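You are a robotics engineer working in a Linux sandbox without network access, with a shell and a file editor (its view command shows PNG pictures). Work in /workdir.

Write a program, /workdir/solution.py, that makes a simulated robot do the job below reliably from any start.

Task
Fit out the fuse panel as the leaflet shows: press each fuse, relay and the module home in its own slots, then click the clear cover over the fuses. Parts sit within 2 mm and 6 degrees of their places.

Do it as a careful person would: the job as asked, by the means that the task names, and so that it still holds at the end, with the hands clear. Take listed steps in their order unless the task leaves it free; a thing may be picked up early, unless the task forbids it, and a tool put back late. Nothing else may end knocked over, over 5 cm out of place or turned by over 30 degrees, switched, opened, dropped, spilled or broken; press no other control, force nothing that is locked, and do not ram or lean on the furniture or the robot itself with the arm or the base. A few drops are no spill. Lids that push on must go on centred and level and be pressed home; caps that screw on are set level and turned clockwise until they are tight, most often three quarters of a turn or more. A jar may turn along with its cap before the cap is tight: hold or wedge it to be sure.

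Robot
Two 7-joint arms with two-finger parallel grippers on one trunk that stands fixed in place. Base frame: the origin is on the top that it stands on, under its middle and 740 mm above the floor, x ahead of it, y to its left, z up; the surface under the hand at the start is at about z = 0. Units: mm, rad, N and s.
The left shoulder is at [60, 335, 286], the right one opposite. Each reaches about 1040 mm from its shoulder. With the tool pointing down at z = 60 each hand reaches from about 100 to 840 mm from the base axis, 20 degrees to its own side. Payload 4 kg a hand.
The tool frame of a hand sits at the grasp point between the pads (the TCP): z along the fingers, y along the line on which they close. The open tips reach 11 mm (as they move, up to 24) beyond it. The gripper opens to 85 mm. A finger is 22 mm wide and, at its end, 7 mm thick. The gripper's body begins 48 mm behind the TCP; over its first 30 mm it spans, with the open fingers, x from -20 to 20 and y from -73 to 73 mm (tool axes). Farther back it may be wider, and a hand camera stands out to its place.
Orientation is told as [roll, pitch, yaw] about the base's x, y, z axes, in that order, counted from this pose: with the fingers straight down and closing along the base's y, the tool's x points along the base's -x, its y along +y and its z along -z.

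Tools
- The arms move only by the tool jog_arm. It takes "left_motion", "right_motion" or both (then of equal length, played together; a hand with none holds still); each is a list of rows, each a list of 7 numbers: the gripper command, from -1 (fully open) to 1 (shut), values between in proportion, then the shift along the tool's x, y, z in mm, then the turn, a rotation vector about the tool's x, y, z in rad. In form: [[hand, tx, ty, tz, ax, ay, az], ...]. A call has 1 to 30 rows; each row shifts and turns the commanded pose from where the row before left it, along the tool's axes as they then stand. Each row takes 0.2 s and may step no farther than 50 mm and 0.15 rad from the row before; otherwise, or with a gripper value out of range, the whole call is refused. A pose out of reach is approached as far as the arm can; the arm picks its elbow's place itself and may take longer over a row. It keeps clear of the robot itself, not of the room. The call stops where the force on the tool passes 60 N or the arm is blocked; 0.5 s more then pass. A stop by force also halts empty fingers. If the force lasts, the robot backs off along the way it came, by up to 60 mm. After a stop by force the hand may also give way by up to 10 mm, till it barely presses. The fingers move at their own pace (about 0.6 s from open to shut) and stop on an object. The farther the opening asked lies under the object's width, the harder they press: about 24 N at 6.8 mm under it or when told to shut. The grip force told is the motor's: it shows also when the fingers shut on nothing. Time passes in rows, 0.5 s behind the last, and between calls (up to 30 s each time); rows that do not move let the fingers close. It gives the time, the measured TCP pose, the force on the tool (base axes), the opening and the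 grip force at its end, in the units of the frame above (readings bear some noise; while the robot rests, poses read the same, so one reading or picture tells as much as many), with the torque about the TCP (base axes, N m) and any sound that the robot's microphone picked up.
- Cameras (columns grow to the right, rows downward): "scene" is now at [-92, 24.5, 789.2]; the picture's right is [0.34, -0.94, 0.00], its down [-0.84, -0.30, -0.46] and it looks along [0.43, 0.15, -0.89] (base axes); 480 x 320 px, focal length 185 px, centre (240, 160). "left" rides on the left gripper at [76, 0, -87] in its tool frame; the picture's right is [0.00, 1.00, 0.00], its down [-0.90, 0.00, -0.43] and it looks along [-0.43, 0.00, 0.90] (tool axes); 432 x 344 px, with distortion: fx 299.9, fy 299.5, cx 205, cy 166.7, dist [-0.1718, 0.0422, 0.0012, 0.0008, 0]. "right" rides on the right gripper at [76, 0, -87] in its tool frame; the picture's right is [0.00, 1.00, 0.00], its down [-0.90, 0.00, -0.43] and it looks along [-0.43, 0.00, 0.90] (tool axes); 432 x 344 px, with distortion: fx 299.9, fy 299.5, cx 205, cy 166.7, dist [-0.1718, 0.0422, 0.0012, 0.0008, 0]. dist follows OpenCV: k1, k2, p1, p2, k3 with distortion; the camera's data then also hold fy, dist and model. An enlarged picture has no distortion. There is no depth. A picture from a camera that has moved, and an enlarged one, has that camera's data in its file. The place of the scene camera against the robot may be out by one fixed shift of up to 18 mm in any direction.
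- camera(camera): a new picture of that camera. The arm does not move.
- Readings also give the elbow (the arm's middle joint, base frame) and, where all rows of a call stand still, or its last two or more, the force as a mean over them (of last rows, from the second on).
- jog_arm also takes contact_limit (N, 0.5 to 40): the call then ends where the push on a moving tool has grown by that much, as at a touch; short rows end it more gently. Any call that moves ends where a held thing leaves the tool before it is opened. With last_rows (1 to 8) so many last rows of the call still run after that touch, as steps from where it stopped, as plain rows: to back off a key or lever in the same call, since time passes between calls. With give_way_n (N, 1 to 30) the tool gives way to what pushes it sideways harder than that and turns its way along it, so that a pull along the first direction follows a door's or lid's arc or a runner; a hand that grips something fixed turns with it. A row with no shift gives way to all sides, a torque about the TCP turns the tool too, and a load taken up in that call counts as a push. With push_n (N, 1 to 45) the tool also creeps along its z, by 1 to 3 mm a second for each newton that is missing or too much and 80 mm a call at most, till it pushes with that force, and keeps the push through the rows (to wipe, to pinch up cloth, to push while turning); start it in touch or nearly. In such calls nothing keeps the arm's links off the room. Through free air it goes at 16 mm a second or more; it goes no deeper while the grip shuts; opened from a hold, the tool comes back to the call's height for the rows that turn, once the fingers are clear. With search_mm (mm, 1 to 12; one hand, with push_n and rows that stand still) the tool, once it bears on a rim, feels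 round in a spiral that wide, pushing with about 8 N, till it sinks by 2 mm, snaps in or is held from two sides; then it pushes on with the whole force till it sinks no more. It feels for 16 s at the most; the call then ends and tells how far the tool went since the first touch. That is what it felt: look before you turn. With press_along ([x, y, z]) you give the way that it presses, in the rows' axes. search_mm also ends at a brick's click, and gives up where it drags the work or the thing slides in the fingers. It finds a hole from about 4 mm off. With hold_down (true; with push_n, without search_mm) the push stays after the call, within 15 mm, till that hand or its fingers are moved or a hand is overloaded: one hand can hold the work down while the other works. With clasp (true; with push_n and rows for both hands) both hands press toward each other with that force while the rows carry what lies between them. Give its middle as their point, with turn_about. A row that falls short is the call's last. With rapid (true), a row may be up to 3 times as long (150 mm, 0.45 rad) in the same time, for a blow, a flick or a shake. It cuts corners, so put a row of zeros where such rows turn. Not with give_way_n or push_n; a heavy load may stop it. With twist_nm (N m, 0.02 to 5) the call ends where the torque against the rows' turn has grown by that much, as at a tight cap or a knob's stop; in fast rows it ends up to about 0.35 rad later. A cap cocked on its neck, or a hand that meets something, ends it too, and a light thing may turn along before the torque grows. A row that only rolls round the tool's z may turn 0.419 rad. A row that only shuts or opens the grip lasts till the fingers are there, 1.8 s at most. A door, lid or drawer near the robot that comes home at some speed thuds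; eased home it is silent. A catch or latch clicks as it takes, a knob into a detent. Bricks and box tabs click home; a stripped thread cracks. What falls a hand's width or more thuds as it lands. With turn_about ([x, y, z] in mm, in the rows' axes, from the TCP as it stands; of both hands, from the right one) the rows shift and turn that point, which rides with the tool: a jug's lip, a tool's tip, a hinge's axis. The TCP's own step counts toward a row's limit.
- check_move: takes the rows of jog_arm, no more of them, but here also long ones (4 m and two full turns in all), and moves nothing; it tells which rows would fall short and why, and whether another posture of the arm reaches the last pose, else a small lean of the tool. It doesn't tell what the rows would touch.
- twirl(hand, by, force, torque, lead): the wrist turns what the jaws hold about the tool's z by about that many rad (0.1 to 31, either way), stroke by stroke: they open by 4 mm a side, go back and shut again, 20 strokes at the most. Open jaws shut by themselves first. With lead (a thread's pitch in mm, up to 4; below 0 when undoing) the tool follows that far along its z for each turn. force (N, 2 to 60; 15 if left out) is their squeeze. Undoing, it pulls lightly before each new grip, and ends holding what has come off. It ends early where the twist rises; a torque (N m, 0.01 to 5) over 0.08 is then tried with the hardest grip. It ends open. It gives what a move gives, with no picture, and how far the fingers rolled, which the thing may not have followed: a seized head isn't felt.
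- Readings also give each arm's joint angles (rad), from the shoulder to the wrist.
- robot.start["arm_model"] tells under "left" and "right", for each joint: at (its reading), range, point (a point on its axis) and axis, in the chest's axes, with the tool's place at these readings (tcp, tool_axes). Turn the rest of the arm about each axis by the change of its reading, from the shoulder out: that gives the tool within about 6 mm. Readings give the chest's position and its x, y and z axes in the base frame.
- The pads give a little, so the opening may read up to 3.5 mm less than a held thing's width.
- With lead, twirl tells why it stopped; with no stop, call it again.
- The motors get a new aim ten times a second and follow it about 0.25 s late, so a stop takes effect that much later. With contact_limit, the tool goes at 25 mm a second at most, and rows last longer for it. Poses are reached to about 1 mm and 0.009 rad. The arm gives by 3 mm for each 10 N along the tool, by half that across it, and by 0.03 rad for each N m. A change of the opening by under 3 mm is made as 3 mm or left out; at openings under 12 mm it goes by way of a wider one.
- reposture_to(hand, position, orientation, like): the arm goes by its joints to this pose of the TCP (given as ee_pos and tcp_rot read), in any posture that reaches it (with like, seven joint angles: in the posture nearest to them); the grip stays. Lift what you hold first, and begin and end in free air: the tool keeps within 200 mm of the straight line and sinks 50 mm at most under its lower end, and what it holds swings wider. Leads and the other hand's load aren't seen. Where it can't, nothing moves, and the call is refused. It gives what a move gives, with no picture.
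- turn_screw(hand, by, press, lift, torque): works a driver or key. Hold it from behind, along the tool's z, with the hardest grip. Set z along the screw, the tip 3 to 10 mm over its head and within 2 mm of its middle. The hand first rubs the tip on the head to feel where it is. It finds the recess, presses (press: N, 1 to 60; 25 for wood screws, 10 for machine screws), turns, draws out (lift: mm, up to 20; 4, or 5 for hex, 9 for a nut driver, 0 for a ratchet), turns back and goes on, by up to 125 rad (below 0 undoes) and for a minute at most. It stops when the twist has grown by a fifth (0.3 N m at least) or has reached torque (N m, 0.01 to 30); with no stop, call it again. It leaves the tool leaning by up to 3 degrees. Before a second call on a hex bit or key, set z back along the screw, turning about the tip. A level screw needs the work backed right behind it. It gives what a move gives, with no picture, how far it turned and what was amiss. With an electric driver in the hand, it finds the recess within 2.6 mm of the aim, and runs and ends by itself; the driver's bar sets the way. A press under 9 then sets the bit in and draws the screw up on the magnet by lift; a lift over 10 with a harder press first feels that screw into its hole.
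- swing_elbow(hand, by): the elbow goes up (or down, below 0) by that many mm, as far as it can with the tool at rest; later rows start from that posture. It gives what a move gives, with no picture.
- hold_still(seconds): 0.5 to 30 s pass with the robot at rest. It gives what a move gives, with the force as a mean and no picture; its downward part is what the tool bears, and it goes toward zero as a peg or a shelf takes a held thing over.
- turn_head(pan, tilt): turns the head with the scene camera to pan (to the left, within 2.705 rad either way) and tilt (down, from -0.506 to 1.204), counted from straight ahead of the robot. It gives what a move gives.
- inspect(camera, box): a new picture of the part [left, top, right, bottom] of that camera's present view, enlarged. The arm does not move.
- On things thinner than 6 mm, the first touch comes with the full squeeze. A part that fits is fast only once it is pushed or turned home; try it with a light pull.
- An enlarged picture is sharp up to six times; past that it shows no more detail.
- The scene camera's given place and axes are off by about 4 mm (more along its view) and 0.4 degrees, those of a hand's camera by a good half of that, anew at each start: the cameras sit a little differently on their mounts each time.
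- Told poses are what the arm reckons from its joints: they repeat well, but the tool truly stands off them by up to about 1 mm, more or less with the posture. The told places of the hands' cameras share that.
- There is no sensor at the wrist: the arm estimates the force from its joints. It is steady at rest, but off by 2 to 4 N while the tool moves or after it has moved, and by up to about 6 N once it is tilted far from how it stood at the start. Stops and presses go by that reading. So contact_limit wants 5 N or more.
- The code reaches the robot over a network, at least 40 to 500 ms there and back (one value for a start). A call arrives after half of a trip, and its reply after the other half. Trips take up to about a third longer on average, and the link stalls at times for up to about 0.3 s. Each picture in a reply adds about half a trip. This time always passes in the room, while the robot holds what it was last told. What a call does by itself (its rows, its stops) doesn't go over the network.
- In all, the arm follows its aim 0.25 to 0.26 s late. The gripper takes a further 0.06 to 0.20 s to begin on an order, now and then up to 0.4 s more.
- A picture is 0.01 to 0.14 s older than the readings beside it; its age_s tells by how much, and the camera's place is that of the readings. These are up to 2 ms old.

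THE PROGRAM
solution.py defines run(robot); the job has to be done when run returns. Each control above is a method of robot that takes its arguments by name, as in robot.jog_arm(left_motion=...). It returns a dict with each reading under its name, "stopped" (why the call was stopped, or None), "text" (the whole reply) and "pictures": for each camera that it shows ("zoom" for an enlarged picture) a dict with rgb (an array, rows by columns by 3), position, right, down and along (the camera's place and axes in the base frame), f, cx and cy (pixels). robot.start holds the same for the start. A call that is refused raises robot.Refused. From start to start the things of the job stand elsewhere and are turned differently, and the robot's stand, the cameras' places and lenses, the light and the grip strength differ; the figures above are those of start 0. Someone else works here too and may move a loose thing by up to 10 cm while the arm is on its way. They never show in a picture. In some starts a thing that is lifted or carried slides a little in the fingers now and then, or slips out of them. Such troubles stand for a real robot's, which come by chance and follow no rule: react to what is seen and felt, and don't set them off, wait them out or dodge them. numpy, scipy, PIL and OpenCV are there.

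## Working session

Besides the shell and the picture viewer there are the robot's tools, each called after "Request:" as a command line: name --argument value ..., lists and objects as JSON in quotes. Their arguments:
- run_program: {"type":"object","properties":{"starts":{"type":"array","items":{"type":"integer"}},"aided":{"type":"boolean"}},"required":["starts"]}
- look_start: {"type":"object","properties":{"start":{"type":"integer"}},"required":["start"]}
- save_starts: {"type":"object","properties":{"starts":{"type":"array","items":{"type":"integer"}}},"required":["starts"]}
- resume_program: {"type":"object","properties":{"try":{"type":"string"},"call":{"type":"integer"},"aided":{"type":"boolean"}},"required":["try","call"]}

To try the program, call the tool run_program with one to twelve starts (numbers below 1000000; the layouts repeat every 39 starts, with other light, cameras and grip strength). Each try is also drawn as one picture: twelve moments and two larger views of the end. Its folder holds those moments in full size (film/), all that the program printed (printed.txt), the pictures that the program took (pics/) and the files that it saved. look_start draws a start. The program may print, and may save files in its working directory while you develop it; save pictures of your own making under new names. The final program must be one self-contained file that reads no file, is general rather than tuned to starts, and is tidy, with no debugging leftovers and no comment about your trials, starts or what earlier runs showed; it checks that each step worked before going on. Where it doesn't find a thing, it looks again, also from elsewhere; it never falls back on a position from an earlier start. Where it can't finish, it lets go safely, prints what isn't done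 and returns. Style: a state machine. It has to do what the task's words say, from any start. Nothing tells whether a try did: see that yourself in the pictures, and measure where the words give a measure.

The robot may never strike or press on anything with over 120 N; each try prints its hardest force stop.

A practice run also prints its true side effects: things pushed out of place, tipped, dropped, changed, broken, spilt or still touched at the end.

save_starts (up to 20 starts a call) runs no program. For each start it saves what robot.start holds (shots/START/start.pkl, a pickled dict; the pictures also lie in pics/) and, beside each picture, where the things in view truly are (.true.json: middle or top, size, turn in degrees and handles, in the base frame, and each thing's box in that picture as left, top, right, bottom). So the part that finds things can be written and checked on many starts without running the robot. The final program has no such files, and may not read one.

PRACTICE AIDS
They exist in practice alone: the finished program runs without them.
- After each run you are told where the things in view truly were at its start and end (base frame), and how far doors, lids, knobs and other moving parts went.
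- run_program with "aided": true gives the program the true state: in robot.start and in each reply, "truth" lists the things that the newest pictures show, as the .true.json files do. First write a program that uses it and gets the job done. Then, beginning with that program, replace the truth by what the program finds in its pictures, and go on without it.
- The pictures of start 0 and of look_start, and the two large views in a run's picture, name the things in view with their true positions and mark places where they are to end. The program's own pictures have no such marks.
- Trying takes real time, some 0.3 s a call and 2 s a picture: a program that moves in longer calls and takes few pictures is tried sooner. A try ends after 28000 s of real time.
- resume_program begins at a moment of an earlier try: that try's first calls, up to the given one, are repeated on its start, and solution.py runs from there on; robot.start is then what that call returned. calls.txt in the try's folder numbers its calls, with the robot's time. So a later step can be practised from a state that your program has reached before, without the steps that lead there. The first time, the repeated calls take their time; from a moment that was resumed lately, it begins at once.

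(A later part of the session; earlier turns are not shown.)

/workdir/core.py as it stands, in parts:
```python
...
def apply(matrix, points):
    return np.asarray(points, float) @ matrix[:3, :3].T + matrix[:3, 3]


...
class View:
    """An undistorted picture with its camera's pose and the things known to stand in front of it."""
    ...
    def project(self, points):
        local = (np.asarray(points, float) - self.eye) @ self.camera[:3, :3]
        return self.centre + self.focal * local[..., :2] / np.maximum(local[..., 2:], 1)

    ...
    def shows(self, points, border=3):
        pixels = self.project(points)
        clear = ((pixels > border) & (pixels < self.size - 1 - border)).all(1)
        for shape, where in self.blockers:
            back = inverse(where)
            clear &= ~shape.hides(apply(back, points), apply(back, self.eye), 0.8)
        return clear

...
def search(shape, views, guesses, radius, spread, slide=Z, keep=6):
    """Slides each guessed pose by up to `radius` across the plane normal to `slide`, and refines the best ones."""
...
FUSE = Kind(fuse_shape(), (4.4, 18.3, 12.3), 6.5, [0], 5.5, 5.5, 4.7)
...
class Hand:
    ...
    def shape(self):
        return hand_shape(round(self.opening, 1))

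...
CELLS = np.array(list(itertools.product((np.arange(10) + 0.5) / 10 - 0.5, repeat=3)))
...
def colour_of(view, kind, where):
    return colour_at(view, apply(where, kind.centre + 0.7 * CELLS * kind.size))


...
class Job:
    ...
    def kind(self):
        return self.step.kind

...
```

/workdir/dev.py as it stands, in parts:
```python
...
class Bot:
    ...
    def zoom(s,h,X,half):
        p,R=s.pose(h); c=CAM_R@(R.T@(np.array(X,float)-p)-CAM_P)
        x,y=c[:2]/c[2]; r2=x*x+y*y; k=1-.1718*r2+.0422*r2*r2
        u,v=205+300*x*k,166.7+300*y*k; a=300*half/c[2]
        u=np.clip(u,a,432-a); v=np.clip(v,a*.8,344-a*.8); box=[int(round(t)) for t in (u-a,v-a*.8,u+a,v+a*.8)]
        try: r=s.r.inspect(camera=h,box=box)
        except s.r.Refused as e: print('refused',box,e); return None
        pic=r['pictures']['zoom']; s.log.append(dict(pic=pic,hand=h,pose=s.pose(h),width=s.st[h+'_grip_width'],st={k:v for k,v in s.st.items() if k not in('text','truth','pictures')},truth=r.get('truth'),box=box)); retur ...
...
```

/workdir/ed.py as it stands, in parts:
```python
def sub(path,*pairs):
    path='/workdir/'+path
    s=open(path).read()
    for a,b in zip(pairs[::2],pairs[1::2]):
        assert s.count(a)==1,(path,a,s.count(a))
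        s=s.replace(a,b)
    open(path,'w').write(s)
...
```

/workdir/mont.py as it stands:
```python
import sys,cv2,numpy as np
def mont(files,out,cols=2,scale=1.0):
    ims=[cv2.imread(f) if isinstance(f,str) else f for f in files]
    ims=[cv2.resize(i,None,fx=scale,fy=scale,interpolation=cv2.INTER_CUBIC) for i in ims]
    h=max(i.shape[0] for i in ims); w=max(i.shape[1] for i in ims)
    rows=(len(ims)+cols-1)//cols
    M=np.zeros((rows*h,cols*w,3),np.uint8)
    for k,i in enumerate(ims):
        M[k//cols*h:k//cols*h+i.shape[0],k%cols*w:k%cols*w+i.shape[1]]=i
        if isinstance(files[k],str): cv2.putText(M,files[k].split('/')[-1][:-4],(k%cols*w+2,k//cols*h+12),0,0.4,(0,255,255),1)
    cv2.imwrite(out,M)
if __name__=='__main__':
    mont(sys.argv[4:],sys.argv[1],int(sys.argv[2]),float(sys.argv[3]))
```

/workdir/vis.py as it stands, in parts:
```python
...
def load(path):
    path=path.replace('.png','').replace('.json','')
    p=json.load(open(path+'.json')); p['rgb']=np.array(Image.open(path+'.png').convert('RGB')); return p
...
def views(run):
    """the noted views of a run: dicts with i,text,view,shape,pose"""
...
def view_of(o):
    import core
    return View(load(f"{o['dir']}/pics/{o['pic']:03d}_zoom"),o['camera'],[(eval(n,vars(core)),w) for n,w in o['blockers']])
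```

```bash
cd /workdir; cat vis.py | head -60; cat hues.py; cat ed.py; cat fake.py
```

```text
from core import *
import pickle
from mont import mont
np.set_printoptions(precision=2,suppress=True,linewidth=200)
def told(p): return frame(p['position'],p['right'],p['along'])
def overlay(view,items,scale=1.5,text=''):
    im=cv2.resize(view.rgb[...,::-1],None,fx=scale,fy=scale,interpolation=cv2.INTER_CUBIC)
    for shape,w in items:
        P,px,n,wt,k=view.edges_of(shape,w)
        for p,q,ww in zip(px,n,wt):
            c=(p+.5)*scale-.5; t=np.array([q[1],-q[0]])*1.5
            cv2.line(im,tuple(np.round((c-t)*16).astype(int)),tuple(np.round((c+t)*16).astype(int)),(0,255,0) if ww>.4 else (255,0,255),1,cv2.LINE_AA,4)
    cv2.putText(im,text,(3,14),0,.45,(0,255,255),1)
    return im
def bundle(make,par,free,views,poses,spread,iters=4,reach=1.0,verbose=True):
    """dims + per-view pose; make(par)->Shape"""
    par=dict(par); priors=list(poses); poses=list(poses)
    for it in range(iters):
        S=make(par); Sd=[make({**par,k:par[k]+1e-3}) for k in free]
        nf=len(free); H=np.eye(nf)/3.**2; g=np.zeros(nf); sc=[]
        for i,v in enumerate(views):
            f=refine(S,[v],poses[i],spread,reach,priors[i]); poses[i]=w=f.pose; sc.append(f.score)
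            P,px,n,wt,_=v.edges_of(S,w); size=v.pixel_size(P).mean(); span=max(3,reach*(1 if it<iters-2 else .4)/size)
            off,st=v.find_edges(px,n,span)
            pl=unit(np.column_stack([n,-((px+off[:,None]*n-v.centre)*n).sum(1)/v.focal]))@v.camera[:3,:3].T
            r=((P-v.eye)*pl).sum(1); W=wt*st/(1+(r/(.5*span*size))**2)**2/max(.1,size)**2
            L=apply(inverse(w),P); idx=((L[:,None]-S.samples[None,:,:3])**2).sum(2).argmin(1)
            J=np.column_stack([(((s.samples[idx,:3]-S.samples[idx,:3])*1e3@w[:3,:3].T)*pl).sum(1) if len(s.samples)==len(S.samples) else 0*r for s in Sd])
            Jp=np.hstack([pl,np.cross(P-apply(w,S.middle),pl)])
            A=Jp.T*W@Jp+np.diag(1/np.array(spread)**2); B=Jp.T*W@J
            strayed=np.r_[apply(w,S.middle)-apply(priors[i],S.middle),rotvec(w[:3,:3]@priors[i][:3,:3].T)]
            H+=J.T*W@J-B.T@np.linalg.solve(A,B); g+=J.T@(W*r)-B.T@np.linalg.solve(A,Jp.T@(W*r)+strayed/np.array(spread)**2)
        d=-np.linalg.solve(H,g)
        for k,x in zip(free,d): par[k]+=x
    if verbose: print({k:(round(float(par[k]),2),round(float(s),2)) for k,s in zip(free,np.sqrt(np.diag(np.linalg.inv(H))))},np.round(sc,2))
    return par,poses
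import json
from PIL import Image
def load(path):
    path=path.replace('.png','').replace('.json','')
    p=json.load(open(path+'.json')); p['rgb']=np.array(Image.open(path+'.png').convert('RGB')); return p
def vec(M): return np.r_[M[:3,3],np.degrees(rotvec(M))]
def views(run):
    """the noted views of a run: dicts with i,text,view,shape,pose"""
    import core,glob
    d=glob.glob('/workdir/runs/'+run)[0]; f=open(d+'/views.pkl','rb'); out=[]
    while True:
        try: out.append(pickle.load(f))
        except EOFError: break
    for o in out: o['dir']=d
    return out
def view_of(o):
    import core
    return View(load(f"{o['dir']}/pics/{o['pic']:03d}_zoom"),o['camera'],[(eval(n,vars(core)),w) for n,w in o['blockers']])
import sys,glob,re,collections,numpy as np
H=collections.defaultdict(list)
for d in sorted(sum((glob.glob(f'runs/{p}_start*') for p in sys.argv[1:]),[])):
    try: L=open(d+'/log.txt').read()
    except: continue
    for k,c,v in re.findall(r'FOUND (\w+) (\w+) \[([^\]]*)\]',L):
        h,s,val=map(float,v.split()); H[k,c].append(((h+60)%360-60,s,val))
for k,v in sorted(H.items()):
    v=np.array(v); print(k,len(v),'hue',v[:,0].min().round(),v[:,0].max().round(),'sat',v[:,1].min(),v[:,1].max(),'val',v[:,2].min(),v[:,2].max())
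def sub(path,*pairs):
    path='/workdir/'+path
    s=open(path).read()
    for a,b in zip(pairs[::2],pairs[1::2]):
        assert s.count(a)==1,(path,a,s.count(a))
        s=s.replace(a,b)
    open(path,'w').write(s)
def between(path,a,b,new):
    """replaces from the start of a up to the start of b (None: end)"""
    path='/workdir/'+path
    s=open(path).read(); assert s.count(a)==1,(a,s.count(a)); i=s.index(a); j=len(s) if b is None else s.index(b,i+1)
    open(path,'w').write(s[:i]+new+s[j:])
import pickle,core,numpy as np
from core import *
from vis import vec
core.log=lambda *a:None; core.note=lambda *a:None; core.vec=vec
class Fake:
    class Refused(Exception): pass
    def __init__(s,n=2): s.start=pickle.load(open(f'/workdir/shots/{n}/start.pkl','rb'))
    def check_move(s,**k): return {'text':''}
def job(px,py,n=2):
    j=Job(Fake(n)); j.bench.panel=shift(px,py); j.bench.sheet=shift(px+236,py)
    for h in j.hands: h.sighted=h.rest; j.readings[h.name+'_joint angles']=[0]*7
    return j
```

```bash
cd /workdir; cat > col.py <<'E'
# dataset of fuse views: pixels inside the body's outline
from vis import *
import glob,re,core
out=[]
for d in sorted(glob.glob('runs/02[2-5]_start*')):
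    try: V=views(d[5:])
    except Exception as e: continue
    L=open(d+'/log.txt').read().split('\n'); step={}; cur=None
    for l in L:
        m=re.search(r'===== (\w+) fuse',l)
        if m: cur=m.group(1)
        elif '=====' in l: cur=None
        m=re.search(r'#(\d+) s=([\d.]+) k=([\d.]+)',l)
        if m: step[int(m.group(1))]=(cur,float(m.group(2)),float(m.group(3)))
    for o in V:
        if o['shape']!='FUSE.shape' or o['pic'] is None: continue
        cur,s,k=step[o['i']]; t=o['text']
        if t.startswith(('above','held')) and s>.6 or (t.startswith(('FOUND','no')) and s>.62 and k>.6):
            try: v=view_of(o)
            except Exception as e: continue
            pts=apply(o['pose'],FUSE.centre+CELLS*FUSE.size); px=v.project(pts); 
            lo=np.clip(px.min(0).astype(int)-12,0,None); hi=px.max(0).astype(int)+12
            o=dict(o,step=cur,s=s,k=k,run=d[5:],crop=v.rgb[lo[1]:hi[1],lo[0]:hi[0]].copy()); out.append(o)
pickle.dump(out,open('v/col.pkl','wb')); print(len(out))
E
time python col.py
```

```text
266
real	0m3.358s
user	0m3.021s
sys	0m0.171s
```

```bash
cd /workdir; ls runs; cat > col2.py <<'E'
from vis import *
import re,core,collections
D=pickle.load(open('v/col.pkl','rb'))
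print(collections.Counter(o['run'][:3] for o in D))
def hsv(c): return cv2.cvtColor(np.float32(c)[None,None],cv2.COLOR_RGB2HSV)[0,0]
def est(v,w,kind=FUSE,q=85):
    pts=apply(w,kind.centre+CELLS*(kind.size-0.8))
    px=v.project(pts[v.shows(pts)]).round().astype(np.int32)
    if len(px)<3: return np.zeros(3)
    m=cv2.fillConvexPoly(np.zeros(v.rgb.shape[:2],np.uint8),cv2.convexHull(px),1)
    ys,xs=np.nonzero(m); 
    c=cv2.blur(v.rgb,(3,3))[ys,xs].astype(float)
    sat=(c.max(1)-c.min(1))/(c.max(1)+30)
    return hsv(np.median(c[sat>=np.percentile(sat,q)],0))
R=collections.defaultdict(list)
for o in D:
    v=view_of(o); core.colour_of(v,FUSE,o['pose']); old=np.array(core.LAST)
    new=est(v,o['pose'])
    t=o['text'].split()
    lab=o['step'] if t[0] in('above','held') else t[2]
    R[lab,t[0]].append((np.r_[old,new],o))
for k,v in sorted(R.items(),key=str):
    a=np.array([x[0] for x in v]); a[:,[0,3]]=(a[:,[0,3]]+60)%360-60
    print(k,len(a),'old h %.0f..%.0f s %.2f'%(a[:,0].min(),a[:,0].max(),a[:,1].min()),' new h %.0f..%.0f s %.2f'%(a[:,3].min(),a[:,3].max(),a[:,4].min()))
for k,v in sorted(R.items(),key=str):
    for a,o in v:
        if k[0]in('grey','None') or k[0]=='orange' and max(a[0],a[3])>35 or k[0]=='yellow' and min(a[0],a[3])<47: print(k,o['run'],o['i'],a)
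E
python col2.py
```

```text
002_start1
003_start0
004_start0
005_start12
005_start14
005_start16
005_start3
005_start4
005_start7
006_start0
007_start0
008_start0
009_start0
009_start1
009_start10
009_start8
010_start0
011_start0
012_start0
013_start39
014_start39
014_start78
015_start39
016_start78
017_start39
017_start40
017_start41
017_start42
017_start43
017_start44
018_start1
018_start11
018_start14
018_start19
018_start3
018_start4
018_start7
018_start9
019_start1
019_start10
019_start8
020_start1
020_start10
020_start2
020_start9
021_start1
022_start14
022_start2
022_start4
022_start7
023_start0
023_start11
023_start12
023_start13
023_start2
023_start3
023_start5
023_start6
024_start0
024_start12
024_start15
024_start16
024_start17
024_start18
024_start19
024_start5
025_start41
025_start42
025_start43
025_start55
025_start56
025_start57
Counter({'025': 85, '024': 83, '023': 71, '022': 27})
('blue', 'FOUND') 16 old h 1..240 s 0.10  new h 0..215 s 0.00
('blue', 'above') 14 old h 1..240 s 0.03  new h 0..219 s 0.00
('blue', 'held') 23 old h 1..270 s 0.05  new h 0..221 s 0.00
('green', 'FOUND') 18 old h 0..233 s 0.11  new h 0..221 s 0.00
('green', 'above') 9 old h 0..212 s 0.23  new h 0..31 s 0.00
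('green', 'held') 20 old h -6..261 s 0.10  new h 0..225 s 0.00
('green', 'no') 2 old h 37..39 s 0.35  new h 0..36 s 0.00
('grey', 'no') 3 old h 1..1 s 0.72  new h 0..0 s 0.00
('orange', 'FOUND') 15 old h -1..261 s 0.15  new h 0..220 s 0.00
('orange', 'above') 16 old h -60..60 s 0.03  new h 0..40 s 0.30
('orange', 'held') 14 old h -1..36 s 0.23  new h 0..36 s 0.00
('purple', 'FOUND') 14 old h -60..274 s 0.04  new h -60..274 s 0.00
('purple', 'above') 11 old h 38..233 s 0.13  new h 35..221 s 0.36
('purple', 'held') 13 old h 34..255 s 0.02  new h 0..219 s 0.00
('purple', 'no') 1 old h 1..1 s 0.72  new h 0..0 s 0.00
('red', 'FOUND') 11 old h 0..48 s 0.22  new h 0..46 s 0.00
('red', 'above') 12 old h 0..52 s 0.20  new h 0..45 s 0.00
('red', 'held') 8 old h -3..41 s 0.35  new h -2..221 s 0.00
('yellow', 'FOUND') 23 old h -60..280 s 0.03  new h -30..270 s 0.00
('yellow', 'above') 12 old h 0..199 s 0.05  new h 29..137 s 0.39
('yellow', 'held') 11 old h 0..276 s 0.03  new h 0..140 s 0.00
('grey', 'no') 025_start55 101 [  1.19   0.72 210.     0.     0.     0.  ]
('grey', 'no') 025_start55 148 [  1.19   0.72 210.     0.     0.     0.  ]
('grey', 'no') 025_start55 175 [  1.19   0.72 210.     0.     0.     0.  ]
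('orange', 'FOUND') 022_start4 5 [261.14   0.52 201.     0.     0.     0.  ]
('orange', 'FOUND') 022_start7 16 [52.17  0.73 63.    0.    0.    0.  ]
('orange', 'FOUND') 023_start11 22 [ 37.65   0.38 133.     0.     0.     0.  ]
('orange', 'FOUND') 023_start2 55 [358.76   0.61 159.     0.     0.     0.  ]
('orange', 'FOUND') 024_start16 17 [ 36.47   0.43 118.    28.4    0.62 120.5 ]
('orange', 'FOUND') 025_start55 8 [219.     0.15 132.   220.     0.16 132.  ]
('orange', 'FOUND') 025_start57 38 [ 36.     0.39 128.    35.56   0.4  135.  ]
('orange', 'above') 022_start2 52 [300.     0.03  31.     0.     0.3   54.  ]
('orange', 'above') 023_start5 157 [ 40.     0.34 178.    39.69   0.35 186.  ]
('orange', 'above') 024_start16 37 [ 60.     0.06  17.     4.88   0.85 101.  ]
('orange', 'above') 025_start43 90 [ 37.36   0.31 173.    37.5    0.32 176.  ]
('orange', 'above') 025_start43 110 [ 36.     0.36 168.    24.41   0.43 137.  ]
('orange', 'held') 023_start2 57 [358.76   0.61 159.     0.     0.     0.  ]
('orange', 'held') 023_start5 41 [ 27.69   0.3   21.5   35.59   0.46 128.  ]
('orange', 'held') 024_start12 42 [36.    0.43 93.    0.    0.    0.  ]
('orange', 'held') 024_start18 44 [ 36.32   0.34 111.    36.28   0.36 121.  ]
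('orange', 'held') 025_start57 45 [ 36.     0.39 128.     0.     0.     0.  ]
('yellow', 'FOUND') 023_start11 21 [ 37.65   0.38 133.    36.92   0.39 134.  ]
('yellow', 'FOUND') 023_start3 10 [ 31.11   0.47 116.    31.07   0.47 119.  ]
('yellow', 'FOUND') 023_start3 69 [210.     0.11  18.     0.     0.     0.  ]
('yellow', 'FOUND') 023_start5 243 [  0.     0.03  37.   330.     0.05  37.  ]
('yellow', 'FOUND') 024_start17 9 [ 33.53   0.49 208.    34.04   0.49 211.  ]
('yellow', 'FOUND') 024_start19 18 [ 33.     0.39 103.    33.     0.39 103.  ]
('yellow', 'FOUND') 025_start41 67 [ 35.11   0.47 199.5    0.     0.     0.  ]
('yellow', 'FOUND') 025_start42 86 [ 30.37   0.51 160.     0.     0.     0.  ]
('yellow', 'FOUND') 025_start43 156 [198.75   0.22  36.     0.     0.     0.  ]
('yellow', 'FOUND') 025_start43 157 [ 33.7    0.35 206.    34.05   0.36 203.  ]
('yellow', 'FOUND') 025_start43 158 [ 39.53   0.34 252.    36.82   0.35 254.  ]
('yellow', 'FOUND') 025_start43 160 [ 33.33   0.35 203.    34.52   0.36 202.  ]
('yellow', 'FOUND') 025_start43 175 [ 34.05   0.41 180.     0.     0.     0.  ]
('yellow', 'FOUND') 025_start56 20 [ 33.49   0.41 104.    31.4    0.61  87.  ]
('yellow', 'FOUND') 025_start56 83 [ 33.77   0.49 185.    33.91   0.49 186.  ]
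('yellow', 'above') 023_start11 75 [ 37.4    0.43 168.    38.31   0.47 177.  ]
('yellow', 'above') 023_start12 61 [ 36.22   0.41 135.    35.41   0.44 139.  ]
('yellow', 'above') 024_start0 62 [102.86   0.52  54.    33.51   0.55 139.  ]
('yellow', 'above') 024_start12 62 [ 34.29   0.07  98.    28.8    0.71 106.  ]
('yellow', 'above') 024_start15 68 [  0.     0.05 108.    90.73   0.59  69.  ]
('yellow', 'above') 025_start41 66 [ 35.11   0.47 199.5   32.4    0.61  82.  ]
('yellow', 'above') 025_start42 85 [ 30.37   0.51 160.    30.     0.52 158.  ]
('yellow', 'above') 025_start43 144 [ 33.88   0.38 226.    34.09   0.39 227.  ]
('yellow', 'held') 022_start7 65 [180.     0.06  53.    40.57   0.56 158.  ]
('yellow', 'held') 023_start0 63 [ 45.     0.11  36.   140.43   0.57  83.  ]
('yellow', 'held') 023_start12 68 [ 34.09   0.33 132.    36.16   0.48 153.  ]
('yellow', 'held') 023_start13 82 [ 37.5    0.4  202.    36.82   0.42 211.  ]
('yellow', 'held') 023_start5 252 [ 0.    0.03 37.    0.    0.    0.  ]
('yellow', 'held') 024_start12 69 [ 34.11   0.34 140.5   35.84   0.47 163.  ]
('yellow', 'held') 024_start16 76 [40.93  0.62 86.   43.56  0.87 84.  ]
('yellow', 'held') 024_start17 72 [276.     0.05 108.     6.46   0.55 119.  ]
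('yellow', 'held') 025_start42 93 [ 45.     0.25 110.    47.27   0.84 158.  ]
('yellow', 'held') 025_start56 77 [45.    0.08 49.   25.71  0.3  23.  ]
```

```bash
cd /workdir; ls runs/025_start43/pics/*.png | wc -l; ls runs/025_start43/pics/*.png | sed 's/.*\///' | tr '\n' ' ' | cut -c1-900; echo; python -c "
from vis import *
V=views('025_start43'); print([(o['i'],o['pic']) for o in V[:40]])"; head -12 runs/025_start43/calls.txt | cut -c1-120; du -sh runs; df -h . | tail -1
```

```text
404
000_left.png 000_right.png 000_scene.png 005_zoom.png 007_zoom.png 010_zoom.png 014_zoom.png 016_zoom.png 018_zoom.png 020_scene.png 021_scene.png 022_zoom.png 023_scene.png 024_zoom.png 028_zoom.png 031_zoom.png 032_zoom.png 033_zoom.png 034_zoom.png 036_zoom.png 037_zoom.png 040_zoom.png 042_zoom.png 043_zoom.png 044_zoom.png 045_zoom.png 048_zoom.png 049_zoom.png 051_zoom.png 052_zoom.png 053_zoom.png 057_zoom.png 058_zoom.png 059_zoom.png 060_zoom.png 061_zoom.png 065_zoom.png 068_zoom.png 069_zoom.png 073_zoom.png 076_zoom.png 080_zoom.png 086_zoom.png 089_zoom.png 090_zoom.png 091_zoom.png 092_zoom.png 096_zoom.png 1001_zoom.png 1002_zoom.png 1004_zoom.png 1005_zoom.png 1007_zoom.png 1022_zoom.png 1031_zoom.png 1035_zoom.png 1036_zoom.png 1041_zoom.png 1042_zoom.png 1048_zoom.png 1049_zoom.png 104_zoom.png 1051_zoom.png 1052_zoom.png 1054_zoom.png 1073_zoom.png 1083_zoom.png 1088_z

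[(0, 19), (1, 21), (2, 24), (3, 28), (4, 29), (5, 30), (6, 31), (7, 32), (8, 36), (9, 37), (10, 38), (11, 39), (12, 43), (13, 44), (14, 45), (15, 46), (16, 50), (17, 51), (18, 52), (19, 53), (20, 60), (21, 78), (22, 79), (23, 80), (24, 89), (25, 98), (26, 102), (27, 103), (28, 102), (29, 108), (30, 108), (31, 109), (32, 116), (33, 117), (34, 119), (35, 120), (36, 136), (37, 178), (38, 179), (39, 180)]
1 6.7 s jog_arm
2 7.8 s jog_arm
3 9.0 s jog_arm
4 9.2 s inspect
5 10.8 s jog_arm
6 11.0 s inspect
7 12.6 s jog_arm
8 12.8 s inspect
9 19.4 s jog_arm
10 20.8 s jog_arm
11 21.0 s inspect
12 22.5 s jog_arm
2.7G	runs
/dev/vda        252G  4.1G   78G   6% /
```

```bash
cd /workdir; python - <<'E'
from ed import *
sub('vis.py','''    return View(load(f"{o['dir']}/pics/{o['pic']:03d}_zoom"),''','''    return View(load(pic_of(o)),''')
open('vis.py','a').write('''
_TH={}
def pic_of(o):
    import glob,os
    d=o['dir']; th=lambda f: cv2.resize(cv2.imread(f),(27,21),interpolation=cv2.INTER_AREA)[2:].astype(np.int16)
    if d not in _TH:
        c=d+'/thumbs.pkl'
        if not os.path.exists(c):
            F=sorted(glob.glob(d+'/pics/*zoom.png')); pickle.dump((F,np.array([th(f) for f in F])),open(c,'wb'))
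        _TH[d]=pickle.load(open(c,'rb'))
    F,T=_TH[d]; return F[np.abs(T-th(f"{d}/n{o['i']:03d}.jpg")).mean((1,2,3)).argmin()]
''')
E
time python col.py; python col2.py
```

```text
1150
Counter({'023': 353, '024': 330, '025': 322, '022': 145})
('blue', 'FOUND') 52 old h 209..223 s 0.48  new h 211..223 s 0.61
('blue', 'above') 54 old h 180..226 s 0.20  new h 210..225 s 0.41
('blue', 'held') 83 old h 217..224 s 0.53  new h 216..225 s 0.69
('green', 'FOUND') 48 old h 52..142 s 0.36  new h 112..139 s 0.55
('green', 'above') 46 old h 119..144 s 0.37  new h 111..143 s 0.56
('green', 'held') 84 old h 128..148 s 0.41  new h 127..140 s 0.55
('green', 'no') 3 old h 135..135 s 0.65  new h 135..135 s 0.65
('grey', 'no') 5 old h 60..216 s 0.11  new h 57..215 s 0.19
('orange', 'FOUND') 53 old h 25..39 s 0.51  new h 26..35 s 0.61
('orange', 'above') 62 old h 24..48 s 0.21  new h 12..38 s 0.51
('orange', 'held') 87 old h 21..30 s 0.41  new h 20..30 s 0.75
('purple', 'FOUND') 66 old h 259..284 s 0.32  new h 258..279 s 0.45
('purple', 'above') 44 old h 254..277 s 0.10  new h 256..277 s 0.43
('purple', 'held') 76 old h 251..278 s 0.39  new h 257..279 s 0.46
('purple', 'no') 1 old h 265..265 s 0.46  new h 264..264 s 0.46
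('red', 'FOUND') 53 old h -3..11 s 0.40  new h -2..11 s 0.41
('red', 'above') 52 old h -3..7 s 0.43  new h -1..7 s 0.58
('red', 'held') 85 old h -7..2 s 0.45  new h -2..6 s 0.69
('yellow', 'FOUND') 71 old h 46..60 s 0.38  new h 44..57 s 0.41
('yellow', 'above') 47 old h 30..60 s 0.30  new h 30..59 s 0.39
('yellow', 'held') 76 old h 42..53 s 0.47  new h 41..51 s 0.79
('yellow', 'no') 2 old h 44..59 s 0.31  new h 33..48 s 0.60
('grey', 'no') 023_start0 205 [215.62   0.18 174.   215.29   0.19 175.  ]
('grey', 'no') 025_start55 69 [ 69.     0.17 233.    64.36   0.24 231.  ]
('grey', 'no') 025_start55 101 [ 66.67   0.19 232.    57.06   0.46 221.  ]
('grey', 'no') 025_start55 148 [ 66.82   0.18 242.    65.08   0.24 242.  ]
('grey', 'no') 025_start55 175 [ 60.     0.11 254.    57.65   0.41 250.  ]
('orange', 'FOUND') 025_start41 3 [ 37.74   0.52 240.    29.14   0.8  176.  ]
('orange', 'FOUND') 025_start43 89 [ 39.34   0.51 237.    27.31   0.82 177.  ]
('orange', 'FOUND') 025_start43 98 [ 36.76   0.6  237.    34.12   0.68 237.  ]
('orange', 'FOUND') 025_start43 100 [ 38.51   0.59 252.    35.36   0.66 254.  ]
('orange', 'FOUND') 025_start43 109 [ 36.16   0.61 248.    33.73   0.68 250.  ]
('orange', 'FOUND') 025_start43 111 [ 37.91   0.59 252.5   34.19   0.68 254.  ]
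('orange', 'above') 023_start5 84 [48.    0.21 35.5  12.    0.71 21.  ]
('orange', 'above') 023_start5 147 [32.73  0.68 65.   35.45  0.58 76.  ]
('orange', 'above') 023_start5 157 [36.67  0.53 68.   35.    0.56 64.  ]
('orange', 'above') 025_start41 40 [ 37.35   0.39 254.    31.36   0.52 252.  ]
('orange', 'above') 025_start43 90 [ 42.     0.42 236.    35.61   0.53 233.  ]
('orange', 'above') 025_start43 99 [ 41.5    0.43 246.    35.16   0.53 242.  ]
('orange', 'above') 025_start43 101 [ 37.44   0.51 244.    35.65   0.56 245.  ]
('orange', 'above') 025_start43 102 [ 44.04   0.43 252.    38.14   0.52 250.  ]
('orange', 'above') 025_start43 110 [ 45.14   0.42 252.    38.1    0.51 246.  ]
('orange', 'above') 025_start43 112 [ 38.4    0.5  252.    35.     0.57 252.  ]
('yellow', 'FOUND') 023_start12 4 [ 46.32   0.75 182.    46.32   0.81 168.  ]
('yellow', 'FOUND') 023_start3 10 [ 47.68   0.67 225.    46.88   0.79 202.  ]
('yellow', 'FOUND') 023_start5 241 [ 46.84   0.67 170.    46.89   0.77 155.  ]
('yellow', 'FOUND') 024_start0 11 [ 47.84   0.8  184.    44.42   0.91 114.  ]
('yellow', 'FOUND') 024_start12 4 [ 46.32   0.75 182.    45.99   0.81 170.  ]
('yellow', 'FOUND') 024_start17 67 [ 54.25   0.58 252.    46.86   0.76 200.  ]
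('yellow', 'FOUND') 025_start42 86 [ 45.85   0.64 193.    45.34   0.8  163.  ]
('yellow', 'FOUND') 025_start43 153 [ 57.45   0.56 252.    46.84   0.75 251.  ]
('yellow', 'FOUND') 025_start43 155 [ 56.43   0.54 247.    46.74   0.74 244.  ]
('yellow', 'FOUND') 025_start43 158 [ 56.62   0.57 248.    46.89   0.75 245.  ]
('yellow', 'FOUND') 025_start43 161 [ 56.34   0.55 237.    46.82   0.75 232.  ]
('yellow', 'FOUND') 025_start43 162 [ 56.44   0.56 240.    46.59   0.76 237.  ]
('yellow', 'FOUND') 025_start43 164 [ 56.2    0.57 251.    46.77   0.75 247.  ]
('yellow', 'FOUND') 025_start43 166 [ 56.62   0.56 252.    46.63   0.74 249.  ]
('yellow', 'FOUND') 025_start43 168 [ 56.6    0.56 250.    46.96   0.74 247.  ]
('yellow', 'FOUND') 025_start43 169 [ 56.42   0.56 238.    46.63   0.75 233.  ]
('yellow', 'above') 023_start12 64 [ 45.25   0.68 180.    45.12   0.88 138.  ]
('yellow', 'above') 023_start3 70 [ 43.92   0.66 146.    47.31   0.9  116.  ]
('yellow', 'above') 023_start5 239 [30.    0.76 97.   29.55  0.91 74.  ]
('yellow', 'above') 024_start12 65 [ 45.48   0.68 182.    45.24   0.87 145.  ]
('yellow', 'above') 024_start15 68 [ 45.78   0.65 208.    46.29   0.71 196.  ]
('yellow', 'above') 024_start17 64 [ 47.76   0.67 147.    45.45   0.83 119.  ]
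('yellow', 'above') 024_start17 68 [ 48.     0.76 125.    45.71   0.87  97.  ]
('yellow', 'above') 025_start42 87 [ 44.6    0.68 166.    45.79   0.85 134.  ]
('yellow', 'above') 025_start56 73 [ 51.04   0.63 106.    46.85   0.86  85.  ]
('yellow', 'held') 022_start14 60 [ 49.76   0.69 178.    45.92   0.88 111.  ]
('yellow', 'held') 022_start14 65 [ 50.     0.79 121.    44.18   0.88 103.  ]
('yellow', 'held') 022_start4 65 [ 48.87   0.59 164.    43.57   0.89  94.  ]
('yellow', 'held') 022_start4 68 [ 48.     0.64 149.    43.85   0.87  90.  ]
('yellow', 'held') 022_start4 70 [ 47.85   0.63 128.5   43.76   0.88  97.  ]
('yellow', 'held') 023_start0 63 [ 48.     0.47 171.    43.95   0.89  97.  ]
('yellow', 'held') 023_start0 66 [ 46.22   0.54 138.    43.48   0.87  79.  ]
('yellow', 'held') 023_start0 68 [ 48.86   0.51 138.    44.21   0.83  92.  ]
('yellow', 'held') 023_start11 76 [ 50.26   0.7  168.    46.34   0.91 111.  ]
('yellow', 'held') 023_start12 65 [ 46.49   0.79 190.    43.4    0.9  157.  ]
('yellow', 'held') 023_start12 68 [ 46.38   0.81 174.    46.15   0.82 175.  ]
('yellow', 'held') 023_start12 70 [ 45.45   0.81 122.    45.07   0.88 123.  ]
('yellow', 'held') 023_start13 77 [ 51.57   0.69 176.    45.85   0.86 123.  ]
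('yellow', 'held') 023_start2 84 [ 50.36   0.66 169.    45.15   0.88 115.  ]
('yellow', 'held') 023_start2 89 [ 49.62   0.7  149.    45.62   0.86 112.  ]
('yellow', 'held') 023_start3 71 [ 44.75   0.74 165.    44.27   0.89 116.  ]
('yellow', 'held') 023_start3 74 [ 44.13   0.77 158.    44.34   0.84 134.  ]
('yellow', 'held') 023_start3 76 [ 43.57   0.74 114.    43.96   0.88 115.  ]
('yellow', 'held') 023_start3 80 [ 43.78   0.72 155.    43.2    0.87 115.  ]
('yellow', 'held') 023_start5 247 [ 47.88   0.79 132.    46.23   0.86 106.  ]
('yellow', 'held') 023_start5 250 [ 47.5    0.81 119.    46.67   0.82 121.  ]
('yellow', 'held') 023_start5 252 [ 48.75   0.83  96.    46.54   0.82 130.  ]
('yellow', 'held') 023_start6 57 [ 52.63   0.66 172.    46.11   0.9  106.  ]
('yellow', 'held') 023_start6 60 [ 52.07   0.69 176.    45.53   0.88 113.  ]
('yellow', 'held') 024_start0 63 [ 47.71   0.47 176.    45.16   0.89 105.  ]
('yellow', 'held') 024_start0 66 [ 46.75   0.51 150.    43.24   0.85  80.  ]
('yellow', 'held') 024_start0 68 [ 49.35   0.5  123.    43.29   0.85  93.  ]
('yellow', 'held') 024_start12 66 [ 46.36   0.79 194.    43.97   0.89 147.  ]
('yellow', 'held') 024_start12 69 [ 45.83   0.81 178.    43.62   0.86 158.  ]
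('yellow', 'held') 024_start12 71 [ 45.4    0.81 116.5   44.55   0.9  112.  ]
('yellow', 'held') 024_start15 73 [ 46.15   0.72 162.    41.36   0.93 111.  ]
('yellow', 'held') 024_start15 76 [ 45.5    0.75 161.    44.72   0.86 123.  ]
('yellow', 'held') 024_start15 78 [ 47.4    0.81 124.    43.8    0.9  111.  ]
('yellow', 'held') 024_start16 76 [ 50.12   0.75 113.    43.7    0.88 105.  ]
('yellow', 'held') 024_start17 69 [ 46.46   0.75 220.    41.36   0.92 144.  ]
('yellow', 'held') 024_start17 72 [ 46.49   0.76 198.    43.01   0.9  126.  ]
('yellow', 'held') 024_start17 74 [ 45.56   0.76 143.    42.41   0.89 131.  ]
('yellow', 'held') 024_start19 63 [ 50.53   0.47 160.    41.65   0.89  96.  ]
('yellow', 'held') 024_start19 66 [ 49.25   0.52 128.    42.74   0.89  82.  ]
('yellow', 'held') 024_start19 68 [ 50.     0.55 119.    43.04   0.87 106.  ]
('yellow', 'held') 024_start5 62 [ 47.18   0.79 131.    45.85   0.84 115.5 ]
('yellow', 'held') 024_start5 65 [ 46.67   0.8  123.    46.34   0.81 124.  ]
('yellow', 'held') 024_start5 67 [ 47.69   0.81  96.    46.54   0.82 131.  ]
('yellow', 'held') 025_start41 69 [ 48.57   0.69 183.    41.54   0.88 118.  ]
('yellow', 'held') 025_start41 72 [ 48.27   0.72 184.    46.08   0.87 143.  ]
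('yellow', 'held') 025_start41 74 [ 48.89   0.69 156.    46.86   0.85 123.  ]
('yellow', 'held') 025_start42 88 [ 43.93   0.62 181.    41.02   0.88 111.  ]
('yellow', 'held') 025_start42 91 [ 43.49   0.63 172.    40.69   0.88 115.  ]
('yellow', 'held') 025_start42 93 [ 42.06   0.64 151.    40.88   0.85 107.  ]
('yellow', 'held') 025_start56 74 [ 47.81   0.75 170.    44.4    0.91 110.  ]
('yellow', 'held') 025_start56 77 [ 47.81   0.77 167.    45.85   0.87 142.  ]
('yellow', 'held') 025_start56 79 [ 46.29   0.75 140.    45.92   0.88 112.  ]
('yellow', 'held') 025_start56 86 [ 47.84   0.75 197.    42.7    0.91 122.  ]
('yellow', 'held') 025_start56 89 [ 47.73   0.77 172.    43.8    0.89 112.  ]
('yellow', 'held') 025_start56 91 [ 46.15   0.75 139.    42.77   0.89 114.  ]
('yellow', 'held') 025_start57 90 [ 49.23   0.71 164.    43.43   0.91 115.  ]
('yellow', 'held') 025_start57 93 [ 48.4    0.74 161.    46.     0.89 101.  ]
('yellow', 'held') 025_start57 95 [ 49.88   0.7  118.    45.62   0.86 111.  ]
('yellow', 'no') 025_start43 38 [ 43.64   0.31 252.    32.96   0.6  235.  ]
real	0m44.760s
user	0m41.053s
sys	0m1.625s
```

```bash
cd /workdir; cat > col3.py <<'E'
from vis import *
import re,core,collections
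import matplotlib; matplotlib.use('Agg'); import matplotlib.pyplot as P
D=pickle.load(open('v/col.pkl','rb'))
def hsv(c): return cv2.cvtColor(np.float32(c)[None,None],cv2.COLOR_RGB2HSV)[0,0]
def pix(v,w,kind=FUSE):
    pts=apply(w,kind.centre+CELLS*(kind.size-0.8))
    px=v.project(pts[v.shows(pts)]).round().astype(np.int32)
    m=cv2.fillConvexPoly(np.zeros(v.rgb.shape[:2],np.uint8),cv2.convexHull(px),1)
    return v.rgb[m>0].astype(float),v.rgb[px[:,1],px[:,0]].astype(float)
def est(c,q,k=30):
    sat=(c.max(1)-c.min(1))/(c.max(1)+k)
    return hsv(np.median(c[sat>=np.percentile(sat,q)],0))
E=[lambda a,b:est(a,85),lambda a,b:est(b,90),lambda a,b:est(b,90,150),lambda a,b:est(b,75,100)]
f,A=P.subplots(2,2,figsize=(12,8))
for o in D:
    t=o['text'].split(); lab=o['step'] if t[0] in('above','held') else t[2]
    if lab not in('orange','yellow','red','grey'): continue
    if o['run']=='025_start43' and o['i']==38: lab='orange'
    a,b=pix(view_of(o),o['pose'])
    for e,ax in zip(E,A.flat):
        h,s,V=e(a,b); ax.plot((h+60)%360-60,V,{'held':'x','above':'+'}.get(t[0],'.'),color={'yellow':'g'}.get(lab,lab)); ax.set_xlim(-10,72)
P.tight_layout(); P.savefig('v/a.png',dpi=75)
E
python col3.py
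```

```text
Traceback (most recent call last):
  File "/workdir/col3.py", line 3, in <module>
    import matplotlib; matplotlib.use('Agg'); import matplotlib.pyplot as P
    ^^^^^^^^^^^^^^^^^
ModuleNotFoundError: No module named 'matplotlib'
```

View /workdir/v/a.png

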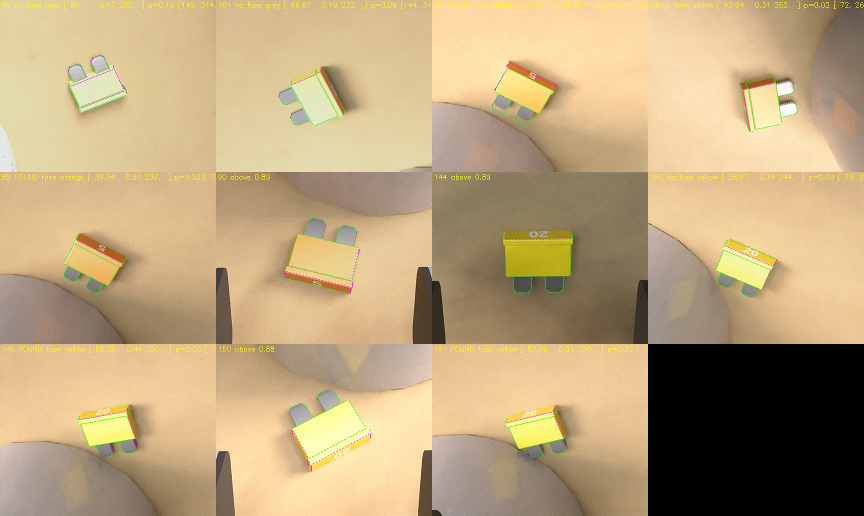

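```bash
cd /workdir; python - <<'E'
s=open('col3.py').read()
s=s.replace("import matplotlib; matplotlib.use('Agg'); import matplotlib.pyplot as P\n","").replace("f,A=P.subplots(2,2,figsize=(12,8))","R=collections.defaultdict(list)")
i=s.index("    for e,ax in zip")
s=s[:i]+'''    if o['s']<.66: continue
    for n,e in enumerate(E):
        h,s,V=e(a,b); R[n,lab,t[0]=='held',V>215].append(((h+60)%360-60,s))
for k,v in sorted(R.items()):
    v=np.array(v); h=np.sort(v[:,0]); print(k,len(v),h[:2].round(),h[-2:].round(),np.sort(v[:,1])[:2])
'''
open('col3.py','w').write(s)
E
python col3.py
```

```text
(0, 'grey', False, np.True_) 4 [56. 58.] [64. 65.] [0.24 0.24]
(0, 'orange', False, np.False_) 100 [11. 24.] [34. 35.] [0.56 0.58]
(0, 'orange', False, np.True_) 15 [29. 29.] [38. 38.] [0.52 0.52]
(0, 'orange', True, np.False_) 86 [20. 20.] [30. 31.] [0.75 0.76]
(0, 'red', False, np.False_) 95 [-2. -1.] [ 7. 11.] [0.41 0.53]
(0, 'red', False, np.True_) 9 [-1.  0.] [3. 4.] [0.57 0.6 ]
(0, 'red', True, np.False_) 85 [-2. -2.] [6. 6.] [0.7  0.71]
(0, 'yellow', False, np.False_) 84 [30. 44.] [54. 55.] [0.68 0.68]
(0, 'yellow', False, np.True_) 35 [46. 47.] [57. 59.] [0.4  0.41]
(0, 'yellow', True, np.False_) 76 [40. 40.] [51. 52.] [0.81 0.81]
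(1, 'grey', False, np.False_) 1 [51.] [51.] [0.65]
(1, 'grey', False, np.True_) 3 [52. 65.] [65. 65.] [0.24 0.26]
(1, 'orange', False, np.False_) 102 [15. 24.] [33. 35.] [0.59 0.64]
(1, 'orange', False, np.True_) 13 [28. 30.] [34. 35.] [0.58 0.59]
(1, 'orange', True, np.False_) 86 [20. 20.] [31. 31.] [0.7  0.74]
(1, 'red', False, np.False_) 97 [-2. -1.] [ 8. 11.] [0.41 0.63]
(1, 'red', False, np.True_) 7 [0. 0.] [3. 4.] [0.62 0.68]
(1, 'red', True, np.False_) 85 [-4. -3.] [6. 7.] [0.69 0.7 ]
(1, 'yellow', False, np.False_) 89 [30. 44.] [54. 55.] [0.74 0.74]
(1, 'yellow', False, np.True_) 30 [47. 47.] [57. 60.] [0.43 0.44]
(1, 'yellow', True, np.False_) 76 [38. 40.] [52. 52.] [0.77 0.79]
(2, 'grey', False, np.False_) 1 [51.] [51.] [0.65]
(2, 'grey', False, np.True_) 3 [52. 65.] [65. 65.] [0.24 0.26]
(2, 'orange', False, np.False_) 94 [14. 24.] [35. 35.] [0.53 0.59]
(2, 'orange', False, np.True_) 21 [28. 29.] [35. 35.] [0.58 0.59]
(2, 'orange', True, np.False_) 85 [22. 22.] [30. 31.] [0.6  0.62]
(2, 'orange', True, np.True_) 1 [28.] [28.] [0.73]
(2, 'red', False, np.False_) 95 [-3. -2.] [ 4. 11.] [0.41 0.63]
(2, 'red', False, np.True_) 9 [-1.  0.] [3. 5.] [0.62 0.68]
(2, 'red', True, np.False_) 85 [-6. -5.] [2. 5.] [0.6  0.61]
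(2, 'yellow', False, np.False_) 85 [30. 44.] [54. 55.] [0.64 0.65]
(2, 'yellow', False, np.True_) 34 [47. 47.] [57. 60.] [0.43 0.44]
(2, 'yellow', True, np.False_) 74 [43. 43.] [52. 52.] [0.64 0.67]
(2, 'yellow', True, np.True_) 2 [46. 47.] [46. 47.] [0.75 0.77]
(3, 'grey', False, np.True_) 4 [58. 59.] [66. 66.] [0.21 0.21]
(3, 'orange', False, np.False_) 89 [24. 25.] [34. 35.] [0.51 0.51]
(3, 'orange', False, np.True_) 26 [27. 28.] [42. 42.] [0.38 0.42]
(3, 'orange', True, np.False_) 85 [22. 22.] [30. 30.] [0.52 0.55]
(3, 'orange', True, np.True_) 1 [28.] [28.] [0.73]
(3, 'red', False, np.False_) 93 [-4. -3.] [ 6. 12.] [0.41 0.46]
(3, 'red', False, np.True_) 11 [-2. -1.] [2. 4.] [0.49 0.51]
(3, 'red', True, np.False_) 85 [-6. -6.] [2. 5.] [0.51 0.55]
(3, 'yellow', False, np.False_) 70 [30. 44.] [55. 56.] [0.59 0.6 ]
(3, 'yellow', False, np.True_) 49 [47. 47.] [59. 60.] [0.37 0.4 ]
(3, 'yellow', True, np.False_) 75 [43. 43.] [52. 52.] [0.54 0.54]
(3, 'yellow', True, np.True_) 1 [46.] [46.] [0.75]
```

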